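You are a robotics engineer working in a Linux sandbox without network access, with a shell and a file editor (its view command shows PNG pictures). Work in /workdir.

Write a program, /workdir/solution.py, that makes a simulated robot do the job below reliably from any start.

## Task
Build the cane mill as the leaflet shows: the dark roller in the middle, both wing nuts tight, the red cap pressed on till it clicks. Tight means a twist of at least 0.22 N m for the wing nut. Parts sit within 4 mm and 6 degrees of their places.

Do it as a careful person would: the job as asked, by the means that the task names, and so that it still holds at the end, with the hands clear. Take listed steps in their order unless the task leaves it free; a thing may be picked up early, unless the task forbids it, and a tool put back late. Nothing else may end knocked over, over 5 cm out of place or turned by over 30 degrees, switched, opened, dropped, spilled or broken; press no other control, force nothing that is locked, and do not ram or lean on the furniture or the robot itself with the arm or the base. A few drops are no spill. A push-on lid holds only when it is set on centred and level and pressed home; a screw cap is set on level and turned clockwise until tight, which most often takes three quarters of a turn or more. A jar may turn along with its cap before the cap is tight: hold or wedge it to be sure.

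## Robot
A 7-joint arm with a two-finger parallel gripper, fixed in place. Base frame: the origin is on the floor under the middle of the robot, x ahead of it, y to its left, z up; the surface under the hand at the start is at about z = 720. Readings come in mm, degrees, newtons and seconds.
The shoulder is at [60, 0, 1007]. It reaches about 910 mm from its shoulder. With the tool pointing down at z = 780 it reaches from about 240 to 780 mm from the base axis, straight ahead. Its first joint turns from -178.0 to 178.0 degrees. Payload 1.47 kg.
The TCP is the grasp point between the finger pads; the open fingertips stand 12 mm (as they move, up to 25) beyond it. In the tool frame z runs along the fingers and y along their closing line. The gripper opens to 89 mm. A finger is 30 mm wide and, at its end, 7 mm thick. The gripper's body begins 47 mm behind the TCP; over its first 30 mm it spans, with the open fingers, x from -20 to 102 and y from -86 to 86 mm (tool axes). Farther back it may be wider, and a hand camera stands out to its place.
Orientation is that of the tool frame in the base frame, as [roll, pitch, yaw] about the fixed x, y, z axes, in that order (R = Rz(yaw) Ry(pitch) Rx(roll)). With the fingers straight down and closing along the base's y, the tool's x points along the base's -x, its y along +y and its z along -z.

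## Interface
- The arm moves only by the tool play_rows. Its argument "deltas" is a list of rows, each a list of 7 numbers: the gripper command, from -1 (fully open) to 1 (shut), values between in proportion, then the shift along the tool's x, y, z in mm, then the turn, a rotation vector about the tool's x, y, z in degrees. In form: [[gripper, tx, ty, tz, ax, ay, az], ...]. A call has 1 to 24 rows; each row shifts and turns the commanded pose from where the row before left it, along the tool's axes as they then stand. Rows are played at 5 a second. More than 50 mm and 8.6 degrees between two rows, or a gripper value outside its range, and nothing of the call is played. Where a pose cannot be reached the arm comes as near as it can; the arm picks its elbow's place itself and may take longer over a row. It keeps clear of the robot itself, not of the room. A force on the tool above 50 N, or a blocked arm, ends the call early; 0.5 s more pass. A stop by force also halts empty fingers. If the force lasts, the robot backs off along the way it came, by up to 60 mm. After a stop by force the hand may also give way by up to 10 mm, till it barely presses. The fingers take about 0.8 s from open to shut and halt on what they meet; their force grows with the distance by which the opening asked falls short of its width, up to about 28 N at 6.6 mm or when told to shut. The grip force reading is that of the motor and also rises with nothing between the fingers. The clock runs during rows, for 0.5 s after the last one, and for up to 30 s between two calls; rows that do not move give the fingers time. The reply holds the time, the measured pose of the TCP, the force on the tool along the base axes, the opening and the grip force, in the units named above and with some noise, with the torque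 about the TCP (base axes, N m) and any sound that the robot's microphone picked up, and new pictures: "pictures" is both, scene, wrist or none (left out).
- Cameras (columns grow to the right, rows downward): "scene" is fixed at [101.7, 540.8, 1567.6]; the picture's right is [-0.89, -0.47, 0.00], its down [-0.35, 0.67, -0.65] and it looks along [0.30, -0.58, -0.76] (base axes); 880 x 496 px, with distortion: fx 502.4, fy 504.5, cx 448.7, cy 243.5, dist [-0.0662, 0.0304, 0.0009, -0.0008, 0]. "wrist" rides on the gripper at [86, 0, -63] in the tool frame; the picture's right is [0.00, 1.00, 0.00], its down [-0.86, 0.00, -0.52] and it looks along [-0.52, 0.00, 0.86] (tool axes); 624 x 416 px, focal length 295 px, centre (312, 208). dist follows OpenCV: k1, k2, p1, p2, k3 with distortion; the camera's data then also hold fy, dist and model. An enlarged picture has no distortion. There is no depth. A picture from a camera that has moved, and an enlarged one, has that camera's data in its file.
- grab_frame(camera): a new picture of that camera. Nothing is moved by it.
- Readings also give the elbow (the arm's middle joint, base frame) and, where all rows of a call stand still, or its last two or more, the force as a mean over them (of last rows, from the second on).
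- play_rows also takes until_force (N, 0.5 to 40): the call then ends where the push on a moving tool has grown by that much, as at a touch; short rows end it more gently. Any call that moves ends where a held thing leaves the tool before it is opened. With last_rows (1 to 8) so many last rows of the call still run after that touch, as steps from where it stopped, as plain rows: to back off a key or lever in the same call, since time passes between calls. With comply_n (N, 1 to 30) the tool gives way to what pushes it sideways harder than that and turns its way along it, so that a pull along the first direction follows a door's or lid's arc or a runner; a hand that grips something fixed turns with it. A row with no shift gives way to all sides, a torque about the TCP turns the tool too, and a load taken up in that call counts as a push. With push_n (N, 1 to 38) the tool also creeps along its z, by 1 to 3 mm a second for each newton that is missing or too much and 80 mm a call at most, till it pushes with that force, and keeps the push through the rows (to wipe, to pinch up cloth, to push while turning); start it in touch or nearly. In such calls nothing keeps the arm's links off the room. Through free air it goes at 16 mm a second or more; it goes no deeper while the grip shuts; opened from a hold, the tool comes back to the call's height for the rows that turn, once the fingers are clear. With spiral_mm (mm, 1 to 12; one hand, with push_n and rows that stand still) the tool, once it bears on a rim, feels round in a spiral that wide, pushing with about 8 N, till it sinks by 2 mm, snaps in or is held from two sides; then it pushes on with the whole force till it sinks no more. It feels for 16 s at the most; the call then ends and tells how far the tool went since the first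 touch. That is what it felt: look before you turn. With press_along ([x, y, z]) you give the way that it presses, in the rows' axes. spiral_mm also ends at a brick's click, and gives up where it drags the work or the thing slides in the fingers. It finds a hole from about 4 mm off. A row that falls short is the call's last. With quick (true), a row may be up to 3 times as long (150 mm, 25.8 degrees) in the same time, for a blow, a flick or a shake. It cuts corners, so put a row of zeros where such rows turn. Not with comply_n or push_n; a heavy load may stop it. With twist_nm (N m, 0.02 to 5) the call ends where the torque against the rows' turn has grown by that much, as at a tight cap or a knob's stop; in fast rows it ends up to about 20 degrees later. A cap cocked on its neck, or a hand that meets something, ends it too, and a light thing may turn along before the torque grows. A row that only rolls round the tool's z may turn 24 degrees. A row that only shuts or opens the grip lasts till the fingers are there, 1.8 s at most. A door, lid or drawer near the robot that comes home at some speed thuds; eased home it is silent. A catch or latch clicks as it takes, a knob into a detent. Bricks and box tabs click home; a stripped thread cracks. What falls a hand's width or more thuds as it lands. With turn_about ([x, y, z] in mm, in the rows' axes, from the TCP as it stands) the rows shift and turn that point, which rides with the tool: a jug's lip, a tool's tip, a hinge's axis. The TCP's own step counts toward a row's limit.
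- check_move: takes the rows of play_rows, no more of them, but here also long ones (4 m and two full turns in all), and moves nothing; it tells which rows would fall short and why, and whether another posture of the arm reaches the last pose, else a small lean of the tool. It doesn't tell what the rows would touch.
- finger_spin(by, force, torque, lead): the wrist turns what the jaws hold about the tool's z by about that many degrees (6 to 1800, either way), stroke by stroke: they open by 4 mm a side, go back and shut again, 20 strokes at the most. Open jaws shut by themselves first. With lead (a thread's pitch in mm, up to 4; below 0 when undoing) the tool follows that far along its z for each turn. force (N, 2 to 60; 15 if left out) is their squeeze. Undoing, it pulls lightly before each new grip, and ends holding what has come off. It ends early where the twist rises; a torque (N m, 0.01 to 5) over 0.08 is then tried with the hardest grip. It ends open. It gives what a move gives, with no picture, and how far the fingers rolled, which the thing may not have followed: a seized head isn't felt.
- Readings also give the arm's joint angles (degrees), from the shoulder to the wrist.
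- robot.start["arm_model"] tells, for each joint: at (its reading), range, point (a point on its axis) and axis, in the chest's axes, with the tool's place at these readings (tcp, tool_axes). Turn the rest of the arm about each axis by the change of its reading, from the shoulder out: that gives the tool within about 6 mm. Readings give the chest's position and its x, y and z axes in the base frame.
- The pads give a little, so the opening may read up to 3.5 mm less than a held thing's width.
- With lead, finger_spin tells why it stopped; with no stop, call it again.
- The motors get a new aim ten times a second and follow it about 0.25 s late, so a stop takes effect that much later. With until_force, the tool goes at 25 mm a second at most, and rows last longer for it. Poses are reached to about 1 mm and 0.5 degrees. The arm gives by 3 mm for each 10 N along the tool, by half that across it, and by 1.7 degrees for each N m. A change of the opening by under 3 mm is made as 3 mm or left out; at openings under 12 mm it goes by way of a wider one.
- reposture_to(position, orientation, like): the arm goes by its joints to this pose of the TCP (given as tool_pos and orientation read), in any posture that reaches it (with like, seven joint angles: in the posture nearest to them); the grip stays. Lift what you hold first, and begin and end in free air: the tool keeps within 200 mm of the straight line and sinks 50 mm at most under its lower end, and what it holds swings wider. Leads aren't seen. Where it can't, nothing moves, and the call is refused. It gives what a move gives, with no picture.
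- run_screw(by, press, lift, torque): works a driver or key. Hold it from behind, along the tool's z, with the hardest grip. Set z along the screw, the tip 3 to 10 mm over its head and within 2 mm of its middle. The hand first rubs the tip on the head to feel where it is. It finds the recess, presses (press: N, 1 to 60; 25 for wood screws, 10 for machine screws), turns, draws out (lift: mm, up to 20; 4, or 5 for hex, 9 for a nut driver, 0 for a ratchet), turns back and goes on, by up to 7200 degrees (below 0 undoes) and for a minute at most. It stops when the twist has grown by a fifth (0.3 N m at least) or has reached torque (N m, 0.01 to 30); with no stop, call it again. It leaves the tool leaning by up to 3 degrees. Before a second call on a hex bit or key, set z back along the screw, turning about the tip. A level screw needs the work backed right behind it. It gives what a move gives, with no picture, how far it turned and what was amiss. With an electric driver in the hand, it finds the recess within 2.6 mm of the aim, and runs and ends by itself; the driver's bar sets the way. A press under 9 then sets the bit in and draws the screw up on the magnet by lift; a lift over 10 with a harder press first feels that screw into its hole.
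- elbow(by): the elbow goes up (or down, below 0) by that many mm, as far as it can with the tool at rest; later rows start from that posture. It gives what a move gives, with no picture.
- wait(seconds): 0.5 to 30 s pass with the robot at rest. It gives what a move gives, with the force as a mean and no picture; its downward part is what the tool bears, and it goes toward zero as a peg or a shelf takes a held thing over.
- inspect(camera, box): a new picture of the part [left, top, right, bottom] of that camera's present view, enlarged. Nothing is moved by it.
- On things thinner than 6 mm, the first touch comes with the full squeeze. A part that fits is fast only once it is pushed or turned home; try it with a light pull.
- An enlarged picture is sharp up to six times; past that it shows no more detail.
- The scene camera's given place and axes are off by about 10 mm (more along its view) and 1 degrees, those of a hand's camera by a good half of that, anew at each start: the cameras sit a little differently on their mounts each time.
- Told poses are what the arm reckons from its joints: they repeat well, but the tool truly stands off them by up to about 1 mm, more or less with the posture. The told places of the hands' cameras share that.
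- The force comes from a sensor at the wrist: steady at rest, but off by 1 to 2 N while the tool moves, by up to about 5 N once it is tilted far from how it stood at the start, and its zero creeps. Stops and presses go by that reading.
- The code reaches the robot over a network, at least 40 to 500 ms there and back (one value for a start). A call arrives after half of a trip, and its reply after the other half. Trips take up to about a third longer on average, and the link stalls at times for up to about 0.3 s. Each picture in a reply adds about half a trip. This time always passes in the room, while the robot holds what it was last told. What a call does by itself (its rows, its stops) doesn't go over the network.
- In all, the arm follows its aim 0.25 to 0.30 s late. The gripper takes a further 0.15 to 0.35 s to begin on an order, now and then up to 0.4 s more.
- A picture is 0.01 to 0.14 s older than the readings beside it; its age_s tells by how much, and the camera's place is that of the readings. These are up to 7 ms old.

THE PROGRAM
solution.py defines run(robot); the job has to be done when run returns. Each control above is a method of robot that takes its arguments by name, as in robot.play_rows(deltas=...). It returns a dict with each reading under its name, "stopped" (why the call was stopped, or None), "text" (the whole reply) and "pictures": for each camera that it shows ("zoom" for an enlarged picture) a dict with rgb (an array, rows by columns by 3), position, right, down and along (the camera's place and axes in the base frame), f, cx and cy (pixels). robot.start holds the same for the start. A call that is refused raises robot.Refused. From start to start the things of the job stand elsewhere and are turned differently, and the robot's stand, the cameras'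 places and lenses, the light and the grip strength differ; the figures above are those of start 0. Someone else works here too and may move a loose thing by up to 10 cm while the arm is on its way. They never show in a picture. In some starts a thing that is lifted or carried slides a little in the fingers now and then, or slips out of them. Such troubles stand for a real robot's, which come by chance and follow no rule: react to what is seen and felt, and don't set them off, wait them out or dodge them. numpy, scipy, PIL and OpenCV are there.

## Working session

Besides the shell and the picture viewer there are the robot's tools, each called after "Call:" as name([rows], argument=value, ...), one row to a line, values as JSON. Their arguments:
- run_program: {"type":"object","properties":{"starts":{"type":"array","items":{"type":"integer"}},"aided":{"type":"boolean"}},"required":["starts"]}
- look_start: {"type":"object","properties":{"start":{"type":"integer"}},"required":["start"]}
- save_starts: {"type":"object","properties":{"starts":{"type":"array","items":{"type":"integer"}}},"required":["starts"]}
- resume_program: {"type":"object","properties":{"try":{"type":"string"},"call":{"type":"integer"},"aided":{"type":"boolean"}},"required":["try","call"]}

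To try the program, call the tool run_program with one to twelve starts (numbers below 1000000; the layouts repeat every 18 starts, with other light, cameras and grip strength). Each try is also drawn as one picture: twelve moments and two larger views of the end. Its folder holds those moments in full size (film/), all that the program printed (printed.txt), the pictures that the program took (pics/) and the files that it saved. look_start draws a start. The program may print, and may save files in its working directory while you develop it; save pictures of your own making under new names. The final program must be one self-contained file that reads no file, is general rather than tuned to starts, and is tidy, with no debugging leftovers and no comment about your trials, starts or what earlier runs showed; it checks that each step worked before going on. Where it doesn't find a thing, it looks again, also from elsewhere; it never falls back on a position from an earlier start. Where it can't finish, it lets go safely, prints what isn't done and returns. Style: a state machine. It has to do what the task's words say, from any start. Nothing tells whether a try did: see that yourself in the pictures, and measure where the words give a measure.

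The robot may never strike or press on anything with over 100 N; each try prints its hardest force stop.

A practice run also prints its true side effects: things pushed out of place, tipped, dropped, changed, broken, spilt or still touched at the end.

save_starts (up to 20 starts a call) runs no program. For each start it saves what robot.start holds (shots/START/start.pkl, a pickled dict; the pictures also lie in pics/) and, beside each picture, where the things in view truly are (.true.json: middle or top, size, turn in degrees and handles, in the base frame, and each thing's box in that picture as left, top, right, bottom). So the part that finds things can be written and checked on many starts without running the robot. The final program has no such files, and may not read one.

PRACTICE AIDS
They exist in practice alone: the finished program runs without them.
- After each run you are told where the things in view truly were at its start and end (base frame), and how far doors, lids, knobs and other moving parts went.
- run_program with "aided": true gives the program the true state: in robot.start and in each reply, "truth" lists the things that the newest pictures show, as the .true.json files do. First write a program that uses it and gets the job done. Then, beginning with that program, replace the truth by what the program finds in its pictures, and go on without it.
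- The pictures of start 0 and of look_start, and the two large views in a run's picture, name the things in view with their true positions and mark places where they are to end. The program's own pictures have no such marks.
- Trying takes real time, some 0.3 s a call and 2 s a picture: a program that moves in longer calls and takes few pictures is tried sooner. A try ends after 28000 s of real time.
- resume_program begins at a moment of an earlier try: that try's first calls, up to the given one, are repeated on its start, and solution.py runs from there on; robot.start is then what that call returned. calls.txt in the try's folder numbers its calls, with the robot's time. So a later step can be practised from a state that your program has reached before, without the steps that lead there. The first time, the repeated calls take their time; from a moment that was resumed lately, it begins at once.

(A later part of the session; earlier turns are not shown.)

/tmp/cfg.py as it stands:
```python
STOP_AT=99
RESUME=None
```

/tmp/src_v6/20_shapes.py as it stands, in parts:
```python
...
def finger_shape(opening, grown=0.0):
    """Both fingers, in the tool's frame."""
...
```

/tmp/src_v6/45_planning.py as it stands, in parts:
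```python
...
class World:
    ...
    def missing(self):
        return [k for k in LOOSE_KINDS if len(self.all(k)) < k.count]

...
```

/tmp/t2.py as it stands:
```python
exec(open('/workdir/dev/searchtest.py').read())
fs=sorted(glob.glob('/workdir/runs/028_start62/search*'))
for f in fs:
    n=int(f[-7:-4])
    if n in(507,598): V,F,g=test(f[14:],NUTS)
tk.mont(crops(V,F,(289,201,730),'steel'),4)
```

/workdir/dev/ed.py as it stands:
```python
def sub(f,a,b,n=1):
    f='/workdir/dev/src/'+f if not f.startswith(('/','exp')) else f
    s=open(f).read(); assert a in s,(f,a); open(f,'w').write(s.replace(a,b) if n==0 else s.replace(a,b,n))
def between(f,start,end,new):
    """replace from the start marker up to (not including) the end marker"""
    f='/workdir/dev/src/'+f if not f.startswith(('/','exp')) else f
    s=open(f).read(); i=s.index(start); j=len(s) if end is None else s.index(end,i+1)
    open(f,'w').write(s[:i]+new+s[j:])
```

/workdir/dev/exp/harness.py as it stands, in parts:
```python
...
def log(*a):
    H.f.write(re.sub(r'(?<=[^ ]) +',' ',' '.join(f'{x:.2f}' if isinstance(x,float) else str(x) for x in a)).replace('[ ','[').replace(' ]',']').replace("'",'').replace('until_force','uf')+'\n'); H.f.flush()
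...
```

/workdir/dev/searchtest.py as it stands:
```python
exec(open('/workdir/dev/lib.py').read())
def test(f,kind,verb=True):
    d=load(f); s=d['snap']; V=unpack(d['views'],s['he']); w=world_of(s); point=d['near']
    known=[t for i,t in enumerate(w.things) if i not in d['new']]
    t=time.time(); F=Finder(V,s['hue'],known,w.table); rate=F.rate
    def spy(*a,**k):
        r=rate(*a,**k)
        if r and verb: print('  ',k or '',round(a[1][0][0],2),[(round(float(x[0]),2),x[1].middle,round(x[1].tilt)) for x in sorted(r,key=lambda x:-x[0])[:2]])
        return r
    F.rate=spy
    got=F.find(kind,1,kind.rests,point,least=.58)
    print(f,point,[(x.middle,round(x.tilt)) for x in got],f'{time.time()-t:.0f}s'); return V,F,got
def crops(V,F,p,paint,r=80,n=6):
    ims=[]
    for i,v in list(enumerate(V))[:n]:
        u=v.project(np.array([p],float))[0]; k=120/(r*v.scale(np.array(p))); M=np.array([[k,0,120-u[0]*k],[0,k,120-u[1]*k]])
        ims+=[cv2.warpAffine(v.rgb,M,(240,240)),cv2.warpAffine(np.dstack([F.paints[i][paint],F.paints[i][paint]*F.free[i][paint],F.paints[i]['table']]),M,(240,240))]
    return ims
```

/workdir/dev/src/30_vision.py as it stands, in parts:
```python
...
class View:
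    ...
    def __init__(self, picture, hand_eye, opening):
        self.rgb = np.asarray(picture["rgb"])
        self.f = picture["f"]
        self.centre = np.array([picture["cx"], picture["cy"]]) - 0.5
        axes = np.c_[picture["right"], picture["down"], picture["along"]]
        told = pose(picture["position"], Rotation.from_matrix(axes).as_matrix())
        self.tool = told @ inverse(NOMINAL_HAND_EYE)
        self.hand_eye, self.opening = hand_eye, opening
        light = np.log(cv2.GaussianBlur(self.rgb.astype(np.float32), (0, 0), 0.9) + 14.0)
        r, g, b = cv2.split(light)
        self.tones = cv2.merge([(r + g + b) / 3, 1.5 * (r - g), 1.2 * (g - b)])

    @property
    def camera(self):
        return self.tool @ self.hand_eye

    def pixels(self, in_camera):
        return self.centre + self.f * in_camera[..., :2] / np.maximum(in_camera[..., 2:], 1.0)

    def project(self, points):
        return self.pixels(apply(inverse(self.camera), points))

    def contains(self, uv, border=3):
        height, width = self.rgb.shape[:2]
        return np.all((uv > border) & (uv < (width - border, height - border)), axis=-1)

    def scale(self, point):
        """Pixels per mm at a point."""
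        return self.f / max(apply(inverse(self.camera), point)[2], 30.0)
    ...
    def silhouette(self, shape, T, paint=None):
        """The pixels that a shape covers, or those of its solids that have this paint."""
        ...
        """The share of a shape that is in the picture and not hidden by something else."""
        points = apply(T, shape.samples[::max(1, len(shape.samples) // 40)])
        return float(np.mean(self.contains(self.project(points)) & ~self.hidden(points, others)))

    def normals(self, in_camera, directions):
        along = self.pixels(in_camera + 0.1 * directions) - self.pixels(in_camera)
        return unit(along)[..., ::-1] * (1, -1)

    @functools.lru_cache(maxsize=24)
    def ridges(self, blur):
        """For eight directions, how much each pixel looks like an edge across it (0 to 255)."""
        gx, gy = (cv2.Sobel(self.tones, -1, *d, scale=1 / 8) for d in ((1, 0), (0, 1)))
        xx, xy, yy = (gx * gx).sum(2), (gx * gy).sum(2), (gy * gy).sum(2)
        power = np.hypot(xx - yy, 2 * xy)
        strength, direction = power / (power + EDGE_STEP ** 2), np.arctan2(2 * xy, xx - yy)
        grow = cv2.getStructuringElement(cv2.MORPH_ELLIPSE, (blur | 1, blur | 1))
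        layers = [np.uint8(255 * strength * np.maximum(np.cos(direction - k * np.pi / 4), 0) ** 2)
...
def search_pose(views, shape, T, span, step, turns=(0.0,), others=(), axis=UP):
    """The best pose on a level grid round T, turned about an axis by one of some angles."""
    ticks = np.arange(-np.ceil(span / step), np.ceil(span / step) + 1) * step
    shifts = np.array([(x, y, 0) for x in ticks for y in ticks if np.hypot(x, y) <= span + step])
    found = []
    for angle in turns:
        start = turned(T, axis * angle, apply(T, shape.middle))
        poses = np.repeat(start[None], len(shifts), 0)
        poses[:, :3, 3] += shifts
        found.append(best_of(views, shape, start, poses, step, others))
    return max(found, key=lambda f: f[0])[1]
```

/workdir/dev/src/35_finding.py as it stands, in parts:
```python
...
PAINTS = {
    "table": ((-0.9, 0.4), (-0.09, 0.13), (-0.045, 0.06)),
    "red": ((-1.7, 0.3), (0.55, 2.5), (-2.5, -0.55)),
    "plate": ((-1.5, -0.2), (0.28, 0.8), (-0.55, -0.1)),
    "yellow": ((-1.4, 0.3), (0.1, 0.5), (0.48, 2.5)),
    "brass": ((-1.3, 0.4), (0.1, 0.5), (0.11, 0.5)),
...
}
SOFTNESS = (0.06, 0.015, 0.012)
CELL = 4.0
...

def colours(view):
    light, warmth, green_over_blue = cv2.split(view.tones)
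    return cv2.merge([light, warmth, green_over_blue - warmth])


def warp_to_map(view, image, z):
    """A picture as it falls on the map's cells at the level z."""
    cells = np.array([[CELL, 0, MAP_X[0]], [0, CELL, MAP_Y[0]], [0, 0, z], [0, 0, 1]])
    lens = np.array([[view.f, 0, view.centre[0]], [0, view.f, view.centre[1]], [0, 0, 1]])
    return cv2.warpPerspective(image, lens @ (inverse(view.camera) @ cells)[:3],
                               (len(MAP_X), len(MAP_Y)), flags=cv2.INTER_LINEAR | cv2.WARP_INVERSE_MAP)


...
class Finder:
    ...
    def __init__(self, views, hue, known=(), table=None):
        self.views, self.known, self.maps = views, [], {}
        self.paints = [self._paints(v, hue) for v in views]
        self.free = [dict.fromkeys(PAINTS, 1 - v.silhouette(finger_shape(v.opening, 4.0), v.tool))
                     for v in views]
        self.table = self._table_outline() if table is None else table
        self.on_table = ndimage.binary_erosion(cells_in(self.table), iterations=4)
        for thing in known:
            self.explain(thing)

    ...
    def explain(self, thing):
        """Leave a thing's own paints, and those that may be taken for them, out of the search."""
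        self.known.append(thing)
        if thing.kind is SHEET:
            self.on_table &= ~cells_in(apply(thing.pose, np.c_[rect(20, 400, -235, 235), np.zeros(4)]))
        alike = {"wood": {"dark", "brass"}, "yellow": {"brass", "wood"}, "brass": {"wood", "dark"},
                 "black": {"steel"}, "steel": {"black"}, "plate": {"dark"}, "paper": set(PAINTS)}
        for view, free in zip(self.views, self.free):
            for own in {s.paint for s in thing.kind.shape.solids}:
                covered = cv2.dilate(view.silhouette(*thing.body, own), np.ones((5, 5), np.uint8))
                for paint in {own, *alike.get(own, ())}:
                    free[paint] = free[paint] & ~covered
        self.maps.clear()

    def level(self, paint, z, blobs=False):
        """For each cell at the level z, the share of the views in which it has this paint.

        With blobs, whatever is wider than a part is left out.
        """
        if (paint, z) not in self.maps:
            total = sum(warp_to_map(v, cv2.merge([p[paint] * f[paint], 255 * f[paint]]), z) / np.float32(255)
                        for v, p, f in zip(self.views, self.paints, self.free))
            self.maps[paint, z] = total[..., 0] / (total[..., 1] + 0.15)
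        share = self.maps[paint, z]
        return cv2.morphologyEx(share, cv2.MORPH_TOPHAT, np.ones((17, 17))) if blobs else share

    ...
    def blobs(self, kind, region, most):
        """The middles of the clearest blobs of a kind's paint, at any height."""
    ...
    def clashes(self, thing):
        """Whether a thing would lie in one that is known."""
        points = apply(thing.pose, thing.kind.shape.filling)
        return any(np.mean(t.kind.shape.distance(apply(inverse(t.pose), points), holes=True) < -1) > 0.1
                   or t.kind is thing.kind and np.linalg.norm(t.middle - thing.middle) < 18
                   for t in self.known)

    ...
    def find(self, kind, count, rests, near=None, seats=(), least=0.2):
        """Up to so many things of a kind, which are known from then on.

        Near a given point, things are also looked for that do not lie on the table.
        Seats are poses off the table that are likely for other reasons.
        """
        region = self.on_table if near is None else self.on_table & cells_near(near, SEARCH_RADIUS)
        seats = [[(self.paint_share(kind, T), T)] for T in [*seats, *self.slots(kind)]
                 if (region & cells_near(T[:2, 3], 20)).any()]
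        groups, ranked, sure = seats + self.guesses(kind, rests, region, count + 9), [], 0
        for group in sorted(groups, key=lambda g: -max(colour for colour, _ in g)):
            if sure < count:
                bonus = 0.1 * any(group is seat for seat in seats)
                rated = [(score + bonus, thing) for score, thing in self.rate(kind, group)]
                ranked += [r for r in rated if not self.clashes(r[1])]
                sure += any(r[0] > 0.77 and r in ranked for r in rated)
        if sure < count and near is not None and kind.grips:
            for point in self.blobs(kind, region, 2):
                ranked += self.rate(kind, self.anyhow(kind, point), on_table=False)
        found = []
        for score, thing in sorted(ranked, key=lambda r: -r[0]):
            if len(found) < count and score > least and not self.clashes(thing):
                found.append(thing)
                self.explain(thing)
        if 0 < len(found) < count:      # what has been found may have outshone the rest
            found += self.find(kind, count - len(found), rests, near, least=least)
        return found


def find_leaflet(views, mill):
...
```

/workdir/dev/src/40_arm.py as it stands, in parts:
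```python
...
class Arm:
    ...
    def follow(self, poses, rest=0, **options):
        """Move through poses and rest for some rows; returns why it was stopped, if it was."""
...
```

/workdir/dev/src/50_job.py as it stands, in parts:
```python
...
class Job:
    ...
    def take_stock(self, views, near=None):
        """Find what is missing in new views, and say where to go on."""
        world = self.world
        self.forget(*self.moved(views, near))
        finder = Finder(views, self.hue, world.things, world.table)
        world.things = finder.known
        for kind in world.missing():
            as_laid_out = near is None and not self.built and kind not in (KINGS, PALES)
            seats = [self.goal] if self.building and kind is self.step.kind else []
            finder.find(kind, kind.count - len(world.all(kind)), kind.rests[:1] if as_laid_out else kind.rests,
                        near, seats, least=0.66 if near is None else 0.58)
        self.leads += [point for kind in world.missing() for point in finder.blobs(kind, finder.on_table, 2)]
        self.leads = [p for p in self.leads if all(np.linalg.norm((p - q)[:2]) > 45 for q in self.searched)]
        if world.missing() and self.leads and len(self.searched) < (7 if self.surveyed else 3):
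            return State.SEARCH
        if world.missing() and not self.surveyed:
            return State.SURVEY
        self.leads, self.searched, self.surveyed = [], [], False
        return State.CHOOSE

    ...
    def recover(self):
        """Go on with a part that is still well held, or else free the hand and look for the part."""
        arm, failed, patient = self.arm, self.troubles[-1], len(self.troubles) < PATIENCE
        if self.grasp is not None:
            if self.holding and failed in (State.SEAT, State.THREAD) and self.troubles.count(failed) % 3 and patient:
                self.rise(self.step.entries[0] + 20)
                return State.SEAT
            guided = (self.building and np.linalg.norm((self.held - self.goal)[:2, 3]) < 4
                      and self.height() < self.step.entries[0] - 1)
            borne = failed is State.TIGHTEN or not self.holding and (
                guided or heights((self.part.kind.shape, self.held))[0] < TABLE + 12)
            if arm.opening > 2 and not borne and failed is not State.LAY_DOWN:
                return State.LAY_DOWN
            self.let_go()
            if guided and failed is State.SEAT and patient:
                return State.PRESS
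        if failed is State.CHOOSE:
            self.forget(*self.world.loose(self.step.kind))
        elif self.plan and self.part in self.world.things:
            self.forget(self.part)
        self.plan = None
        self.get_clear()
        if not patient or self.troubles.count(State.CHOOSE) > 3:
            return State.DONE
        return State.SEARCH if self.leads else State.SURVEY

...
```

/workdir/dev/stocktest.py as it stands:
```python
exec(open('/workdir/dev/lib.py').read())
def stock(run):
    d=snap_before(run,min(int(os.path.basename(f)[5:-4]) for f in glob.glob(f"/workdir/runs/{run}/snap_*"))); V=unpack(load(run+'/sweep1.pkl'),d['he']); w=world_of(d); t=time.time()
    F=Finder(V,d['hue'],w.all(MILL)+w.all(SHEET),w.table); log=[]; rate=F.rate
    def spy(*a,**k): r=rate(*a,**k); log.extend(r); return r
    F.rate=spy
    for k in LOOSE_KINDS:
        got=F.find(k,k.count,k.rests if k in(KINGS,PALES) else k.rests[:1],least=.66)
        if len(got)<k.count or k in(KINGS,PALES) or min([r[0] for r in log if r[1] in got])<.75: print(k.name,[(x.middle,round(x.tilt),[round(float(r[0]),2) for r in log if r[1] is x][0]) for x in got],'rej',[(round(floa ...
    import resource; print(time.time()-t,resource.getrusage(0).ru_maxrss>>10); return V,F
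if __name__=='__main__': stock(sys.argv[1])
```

View /tmp/a.png

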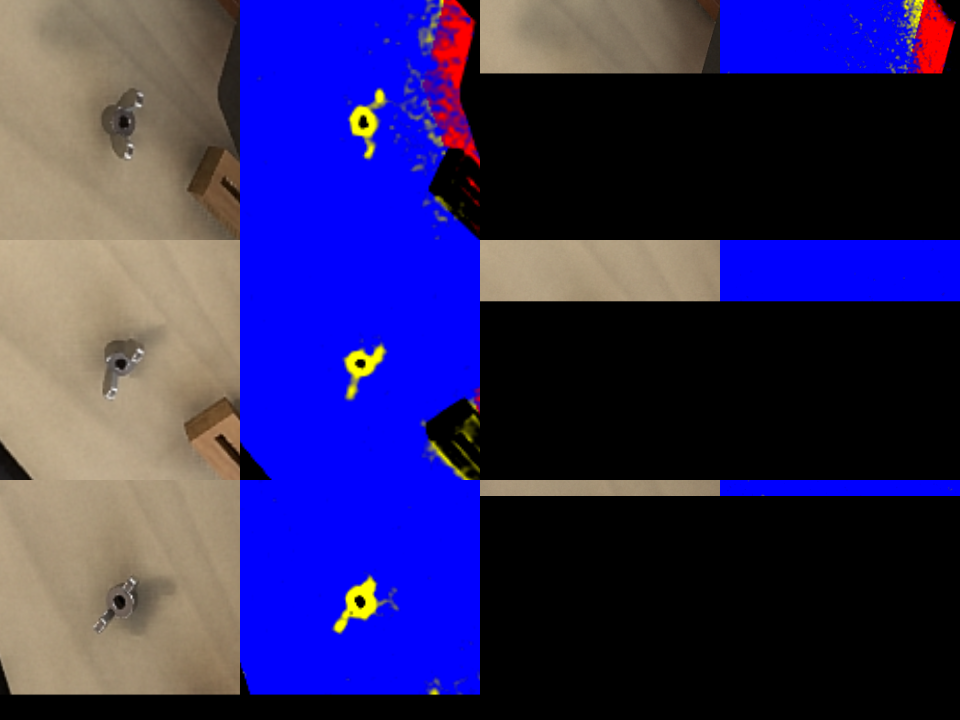

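```bash
cd /workdir/dev; python - <<'E'
from ed import *
sub('30_vision.py','''        light = np.log(cv2.GaussianBlur(self.rgb.astype(np.float32), (0, 0), 0.9) + 14.0)
        r, g, b = cv2.split(light)
        self.tones = cv2.merge([(r + g + b) / 3, 1.5 * (r - g), 1.2 * (g - b)])

''','''
    @property
    @functools.lru_cache(maxsize=12)
    def tones(self):
        """Lightness and two hues, on a scale of ratios."""
        r, g, b = cv2.split(np.log(cv2.GaussianBlur(self.rgb.astype(np.float32), (0, 0), 0.9) + 14.0))
        return cv2.merge([(r + g + b) / 3, 1.5 * (r - g), 1.2 * (g - b)])

''')
sub('30_vision.py','@functools.lru_cache(maxsize=24)','@functools.lru_cache(maxsize=16)')
between('35_finding.py','''        self.free = [dict.fromkeys''','''        self.table = ''','''        self.explained = [v.silhouette(finger_shape(v.opening, 4.0), v.tool) * bits(*PAINTS) for v in views]
        self.doubtful = []      # things that were nearly found
''')
sub('35_finding.py','''def colours(view):''','''def bits(*paints):
    return np.uint16(sum(1 << k for k, paint in enumerate(PAINTS) if paint in paints))


def colours(view):''')
between('35_finding.py','''        alike = {"wood"''','''        self.maps.clear()''','''        for view, explained in zip(self.views, self.explained):
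            for own in {s.paint for s in thing.kind.shape.solids}:
                covered = cv2.dilate(view.silhouette(*thing.body, own), np.ones((5, 5), np.uint8))
                explained |= covered * bits(own, *ALIKE.get(own, ()))
''')
sub('35_finding.py','''SOFTNESS =''','''ALIKE = {"wood": ("dark", "brass"), "yellow": ("brass", "wood"), "brass": ("wood", "dark"),
         "black": ("steel",), "steel": ("black",), "plate": ("dark",), "paper": tuple(PAINTS)}
SOFTNESS =''')
between('35_finding.py','''            total = sum(warp_to_map(v, cv2.merge''','''            self.maps[paint, z] =''','''            free = (np.uint8(explained & bits(paint) == 0) for explained in self.explained)
            total = sum(warp_to_map(v, cv2.merge([p[paint] * f, 255 * f]), z) / np.float32(255)
                        for v, p, f in zip(self.views, self.paints, free))
''')
sub('35_finding.py','''            found += self.find(kind, count - len(found), rests, near, least=least)
''','''            found += self.find(kind, count - len(found), rests, near, least=least)
        if not found:
            self.doubtful += [t for score, t in ranked if score > 0.45]
''')
sub('35_finding.py','''        found = []
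        for score, thing in sorted(ranked, key=lambda r: -r[0]):''','''        found, ranked = [], sorted(ranked, key=lambda r: -r[0])
        for score, thing in ranked:''')
sub('50_job.py','''        self.leads += [point for kind in world.missing()''','''        self.leads += [thing.middle for thing in finder.doubtful if not finder.clashes(thing)][:4]
        self.leads += [point for kind in world.missing()''')
sub('50_job.py','''        if self.grasp is not None:
            if self.holding and failed''','''        if self.grasp is not None:
            arm.follow([], rest=4)      # fingers that have lost their part take a moment to shut
            if self.holding and failed''')
sub('/workdir/dev/searchtest.py',"F.free[i][paint]","np.uint8(F.explained[i]&bits(paint)==0)")
sub('/workdir/dev/searchtest.py',"""f'{time.time()-t:.0f}s');""","""f'{time.time()-t:.0f}s','leads',[x.middle for x in F.doubtful],F.blobs(kind,F.on_table,2) if not got else '');""")
E
python /tmp/t2.py | sed 's/array//g' & python stocktest.py 028_start66 | sed 's/array//g'; wait; sed -n '/def recover/,/def lay_down/p' src/50_job.py
```

```text
028_start62/search507.pkl [345.5 382.6 740. ] [] 2s leads [] [([288., 192., 723.]), ([400., 192., 723.])]
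028_start62/search598.pkl [335.3 386.7 740. ] [] 2s leads [] [([288., 200., 729.]), ([404., 200., 723.])]
dark roller [(([683.4, -63.5, 798. ]), 0, 0.9)] rej []
pale roller [(([500.9, 432.5, 786. ]), 0, 0.84), (([694.1, 151.8, 786. ]), 0, 0.83)] rej [(0.32, ([610.6, 246.3, 792.5])), (0.22, ([610.2, 321.4, 792.5]))]
wing nut [(([374.4, 110.8, 729.3]), 90, 0.78)] rej [(0.53, ([679.6,  53.5, 729.3])), (0.53, ([679.6,  53.5, 729.3]))]
50.140042781829834 432
    def recover(self):
        """Go on with a part that is still well held, or else free the hand and look for the part."""
        arm, failed, patient = self.arm, self.troubles[-1], len(self.troubles) < PATIENCE
        if self.grasp is not None:
            arm.follow([], rest=4)      # fingers that have lost their part take a moment to shut
            if self.holding and failed in (State.SEAT, State.THREAD) and self.troubles.count(failed) % 3 and patient:
                self.rise(self.step.entries[0] + 20)
                return State.SEAT
            guided = (self.building and np.linalg.norm((self.held - self.goal)[:2, 3]) < 4
                      and self.height() < self.step.entries[0] - 1)
            borne = failed is State.TIGHTEN or not self.holding and (
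                guided or heights((self.part.kind.shape, self.held))[0] < TABLE + 12)
            if arm.opening > 2 and not borne and failed is not State.LAY_DOWN:
                return State.LAY_DOWN
            self.let_go()
            if guided and failed is State.SEAT and patient:
                return State.PRESS
        if failed is State.CHOOSE:
            self.forget(*self.world.loose(self.step.kind))
        elif self.plan and self.part in self.world.things:
            self.forget(self.part)
        self.plan = None
        self.get_clear()
        if not patient or self.troubles.count(State.CHOOSE) > 3:
            return State.DONE
        return State.SEARCH if self.leads else State.SURVEY

    def lay_down(self):
```

```bash
cd /workdir/dev; ls; wc -l src/*; ls exp; cat build.py; cat dbuild.py; free -g; nproc
```

```text
build.py
caltest.py
dbuild.py
ed.py
exp
f.sh
findtest.py
he0.pkl
lib.py
m.py
mini.py
mont.py
orth.py
plantest.py
searchtest.py
seats.sh
shapefit.py
showv.py
src
stocktest.py
survey
tk.py
v.sh
views0.pkl
views1.pkl
   261 src/10_geometry.py
   100 src/20_shapes.py
   134 src/25_kinds.py
   216 src/30_vision.py
   360 src/35_finding.py
   202 src/40_arm.py
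   304 src/45_planning.py
   546 src/50_job.py
  2123 total
e1.py
e2.py
harness.py
survey1.py
# usage: build.py [upto] [extra files...]  -> /workdir/solution.py
import sys,glob,os
here=os.path.dirname(os.path.abspath(__file__))
upto=int(sys.argv[1]) if len(sys.argv)>1 else 99
s=''.join(open(f).read() for f in sorted(glob.glob(here+'/src/*.py')) if int(os.path.basename(f)[:2])<=upto)
for f in sys.argv[2:]: s+='\n'+open(f).read()
s=s.rstrip()+'\n'
compile(s,'solution.py','exec')
open('/workdir/solution.py','w').write(s); print(len(s.splitlines()),'lines')
# usage: dbuild.py stop_at [snapshot|-] [extra files]
import sys,subprocess,base64,os
os.chdir('/workdir/dev')
snap=sys.argv[2] if len(sys.argv)>2 and sys.argv[2]!='-' else None
open('/tmp/cfg.py','w').write(f"STOP_AT={sys.argv[1]}\nRESUME={base64.b64encode(open(snap,'rb').read()) if snap else None!r}\n")
subprocess.run(['python','build.py','99','/tmp/cfg.py','exp/harness.py',*sys.argv[3:]])
               total        used        free      shared  buff/cache   available
Mem:               3           0           3           0           0           3
Swap:              0           0           0
2
```

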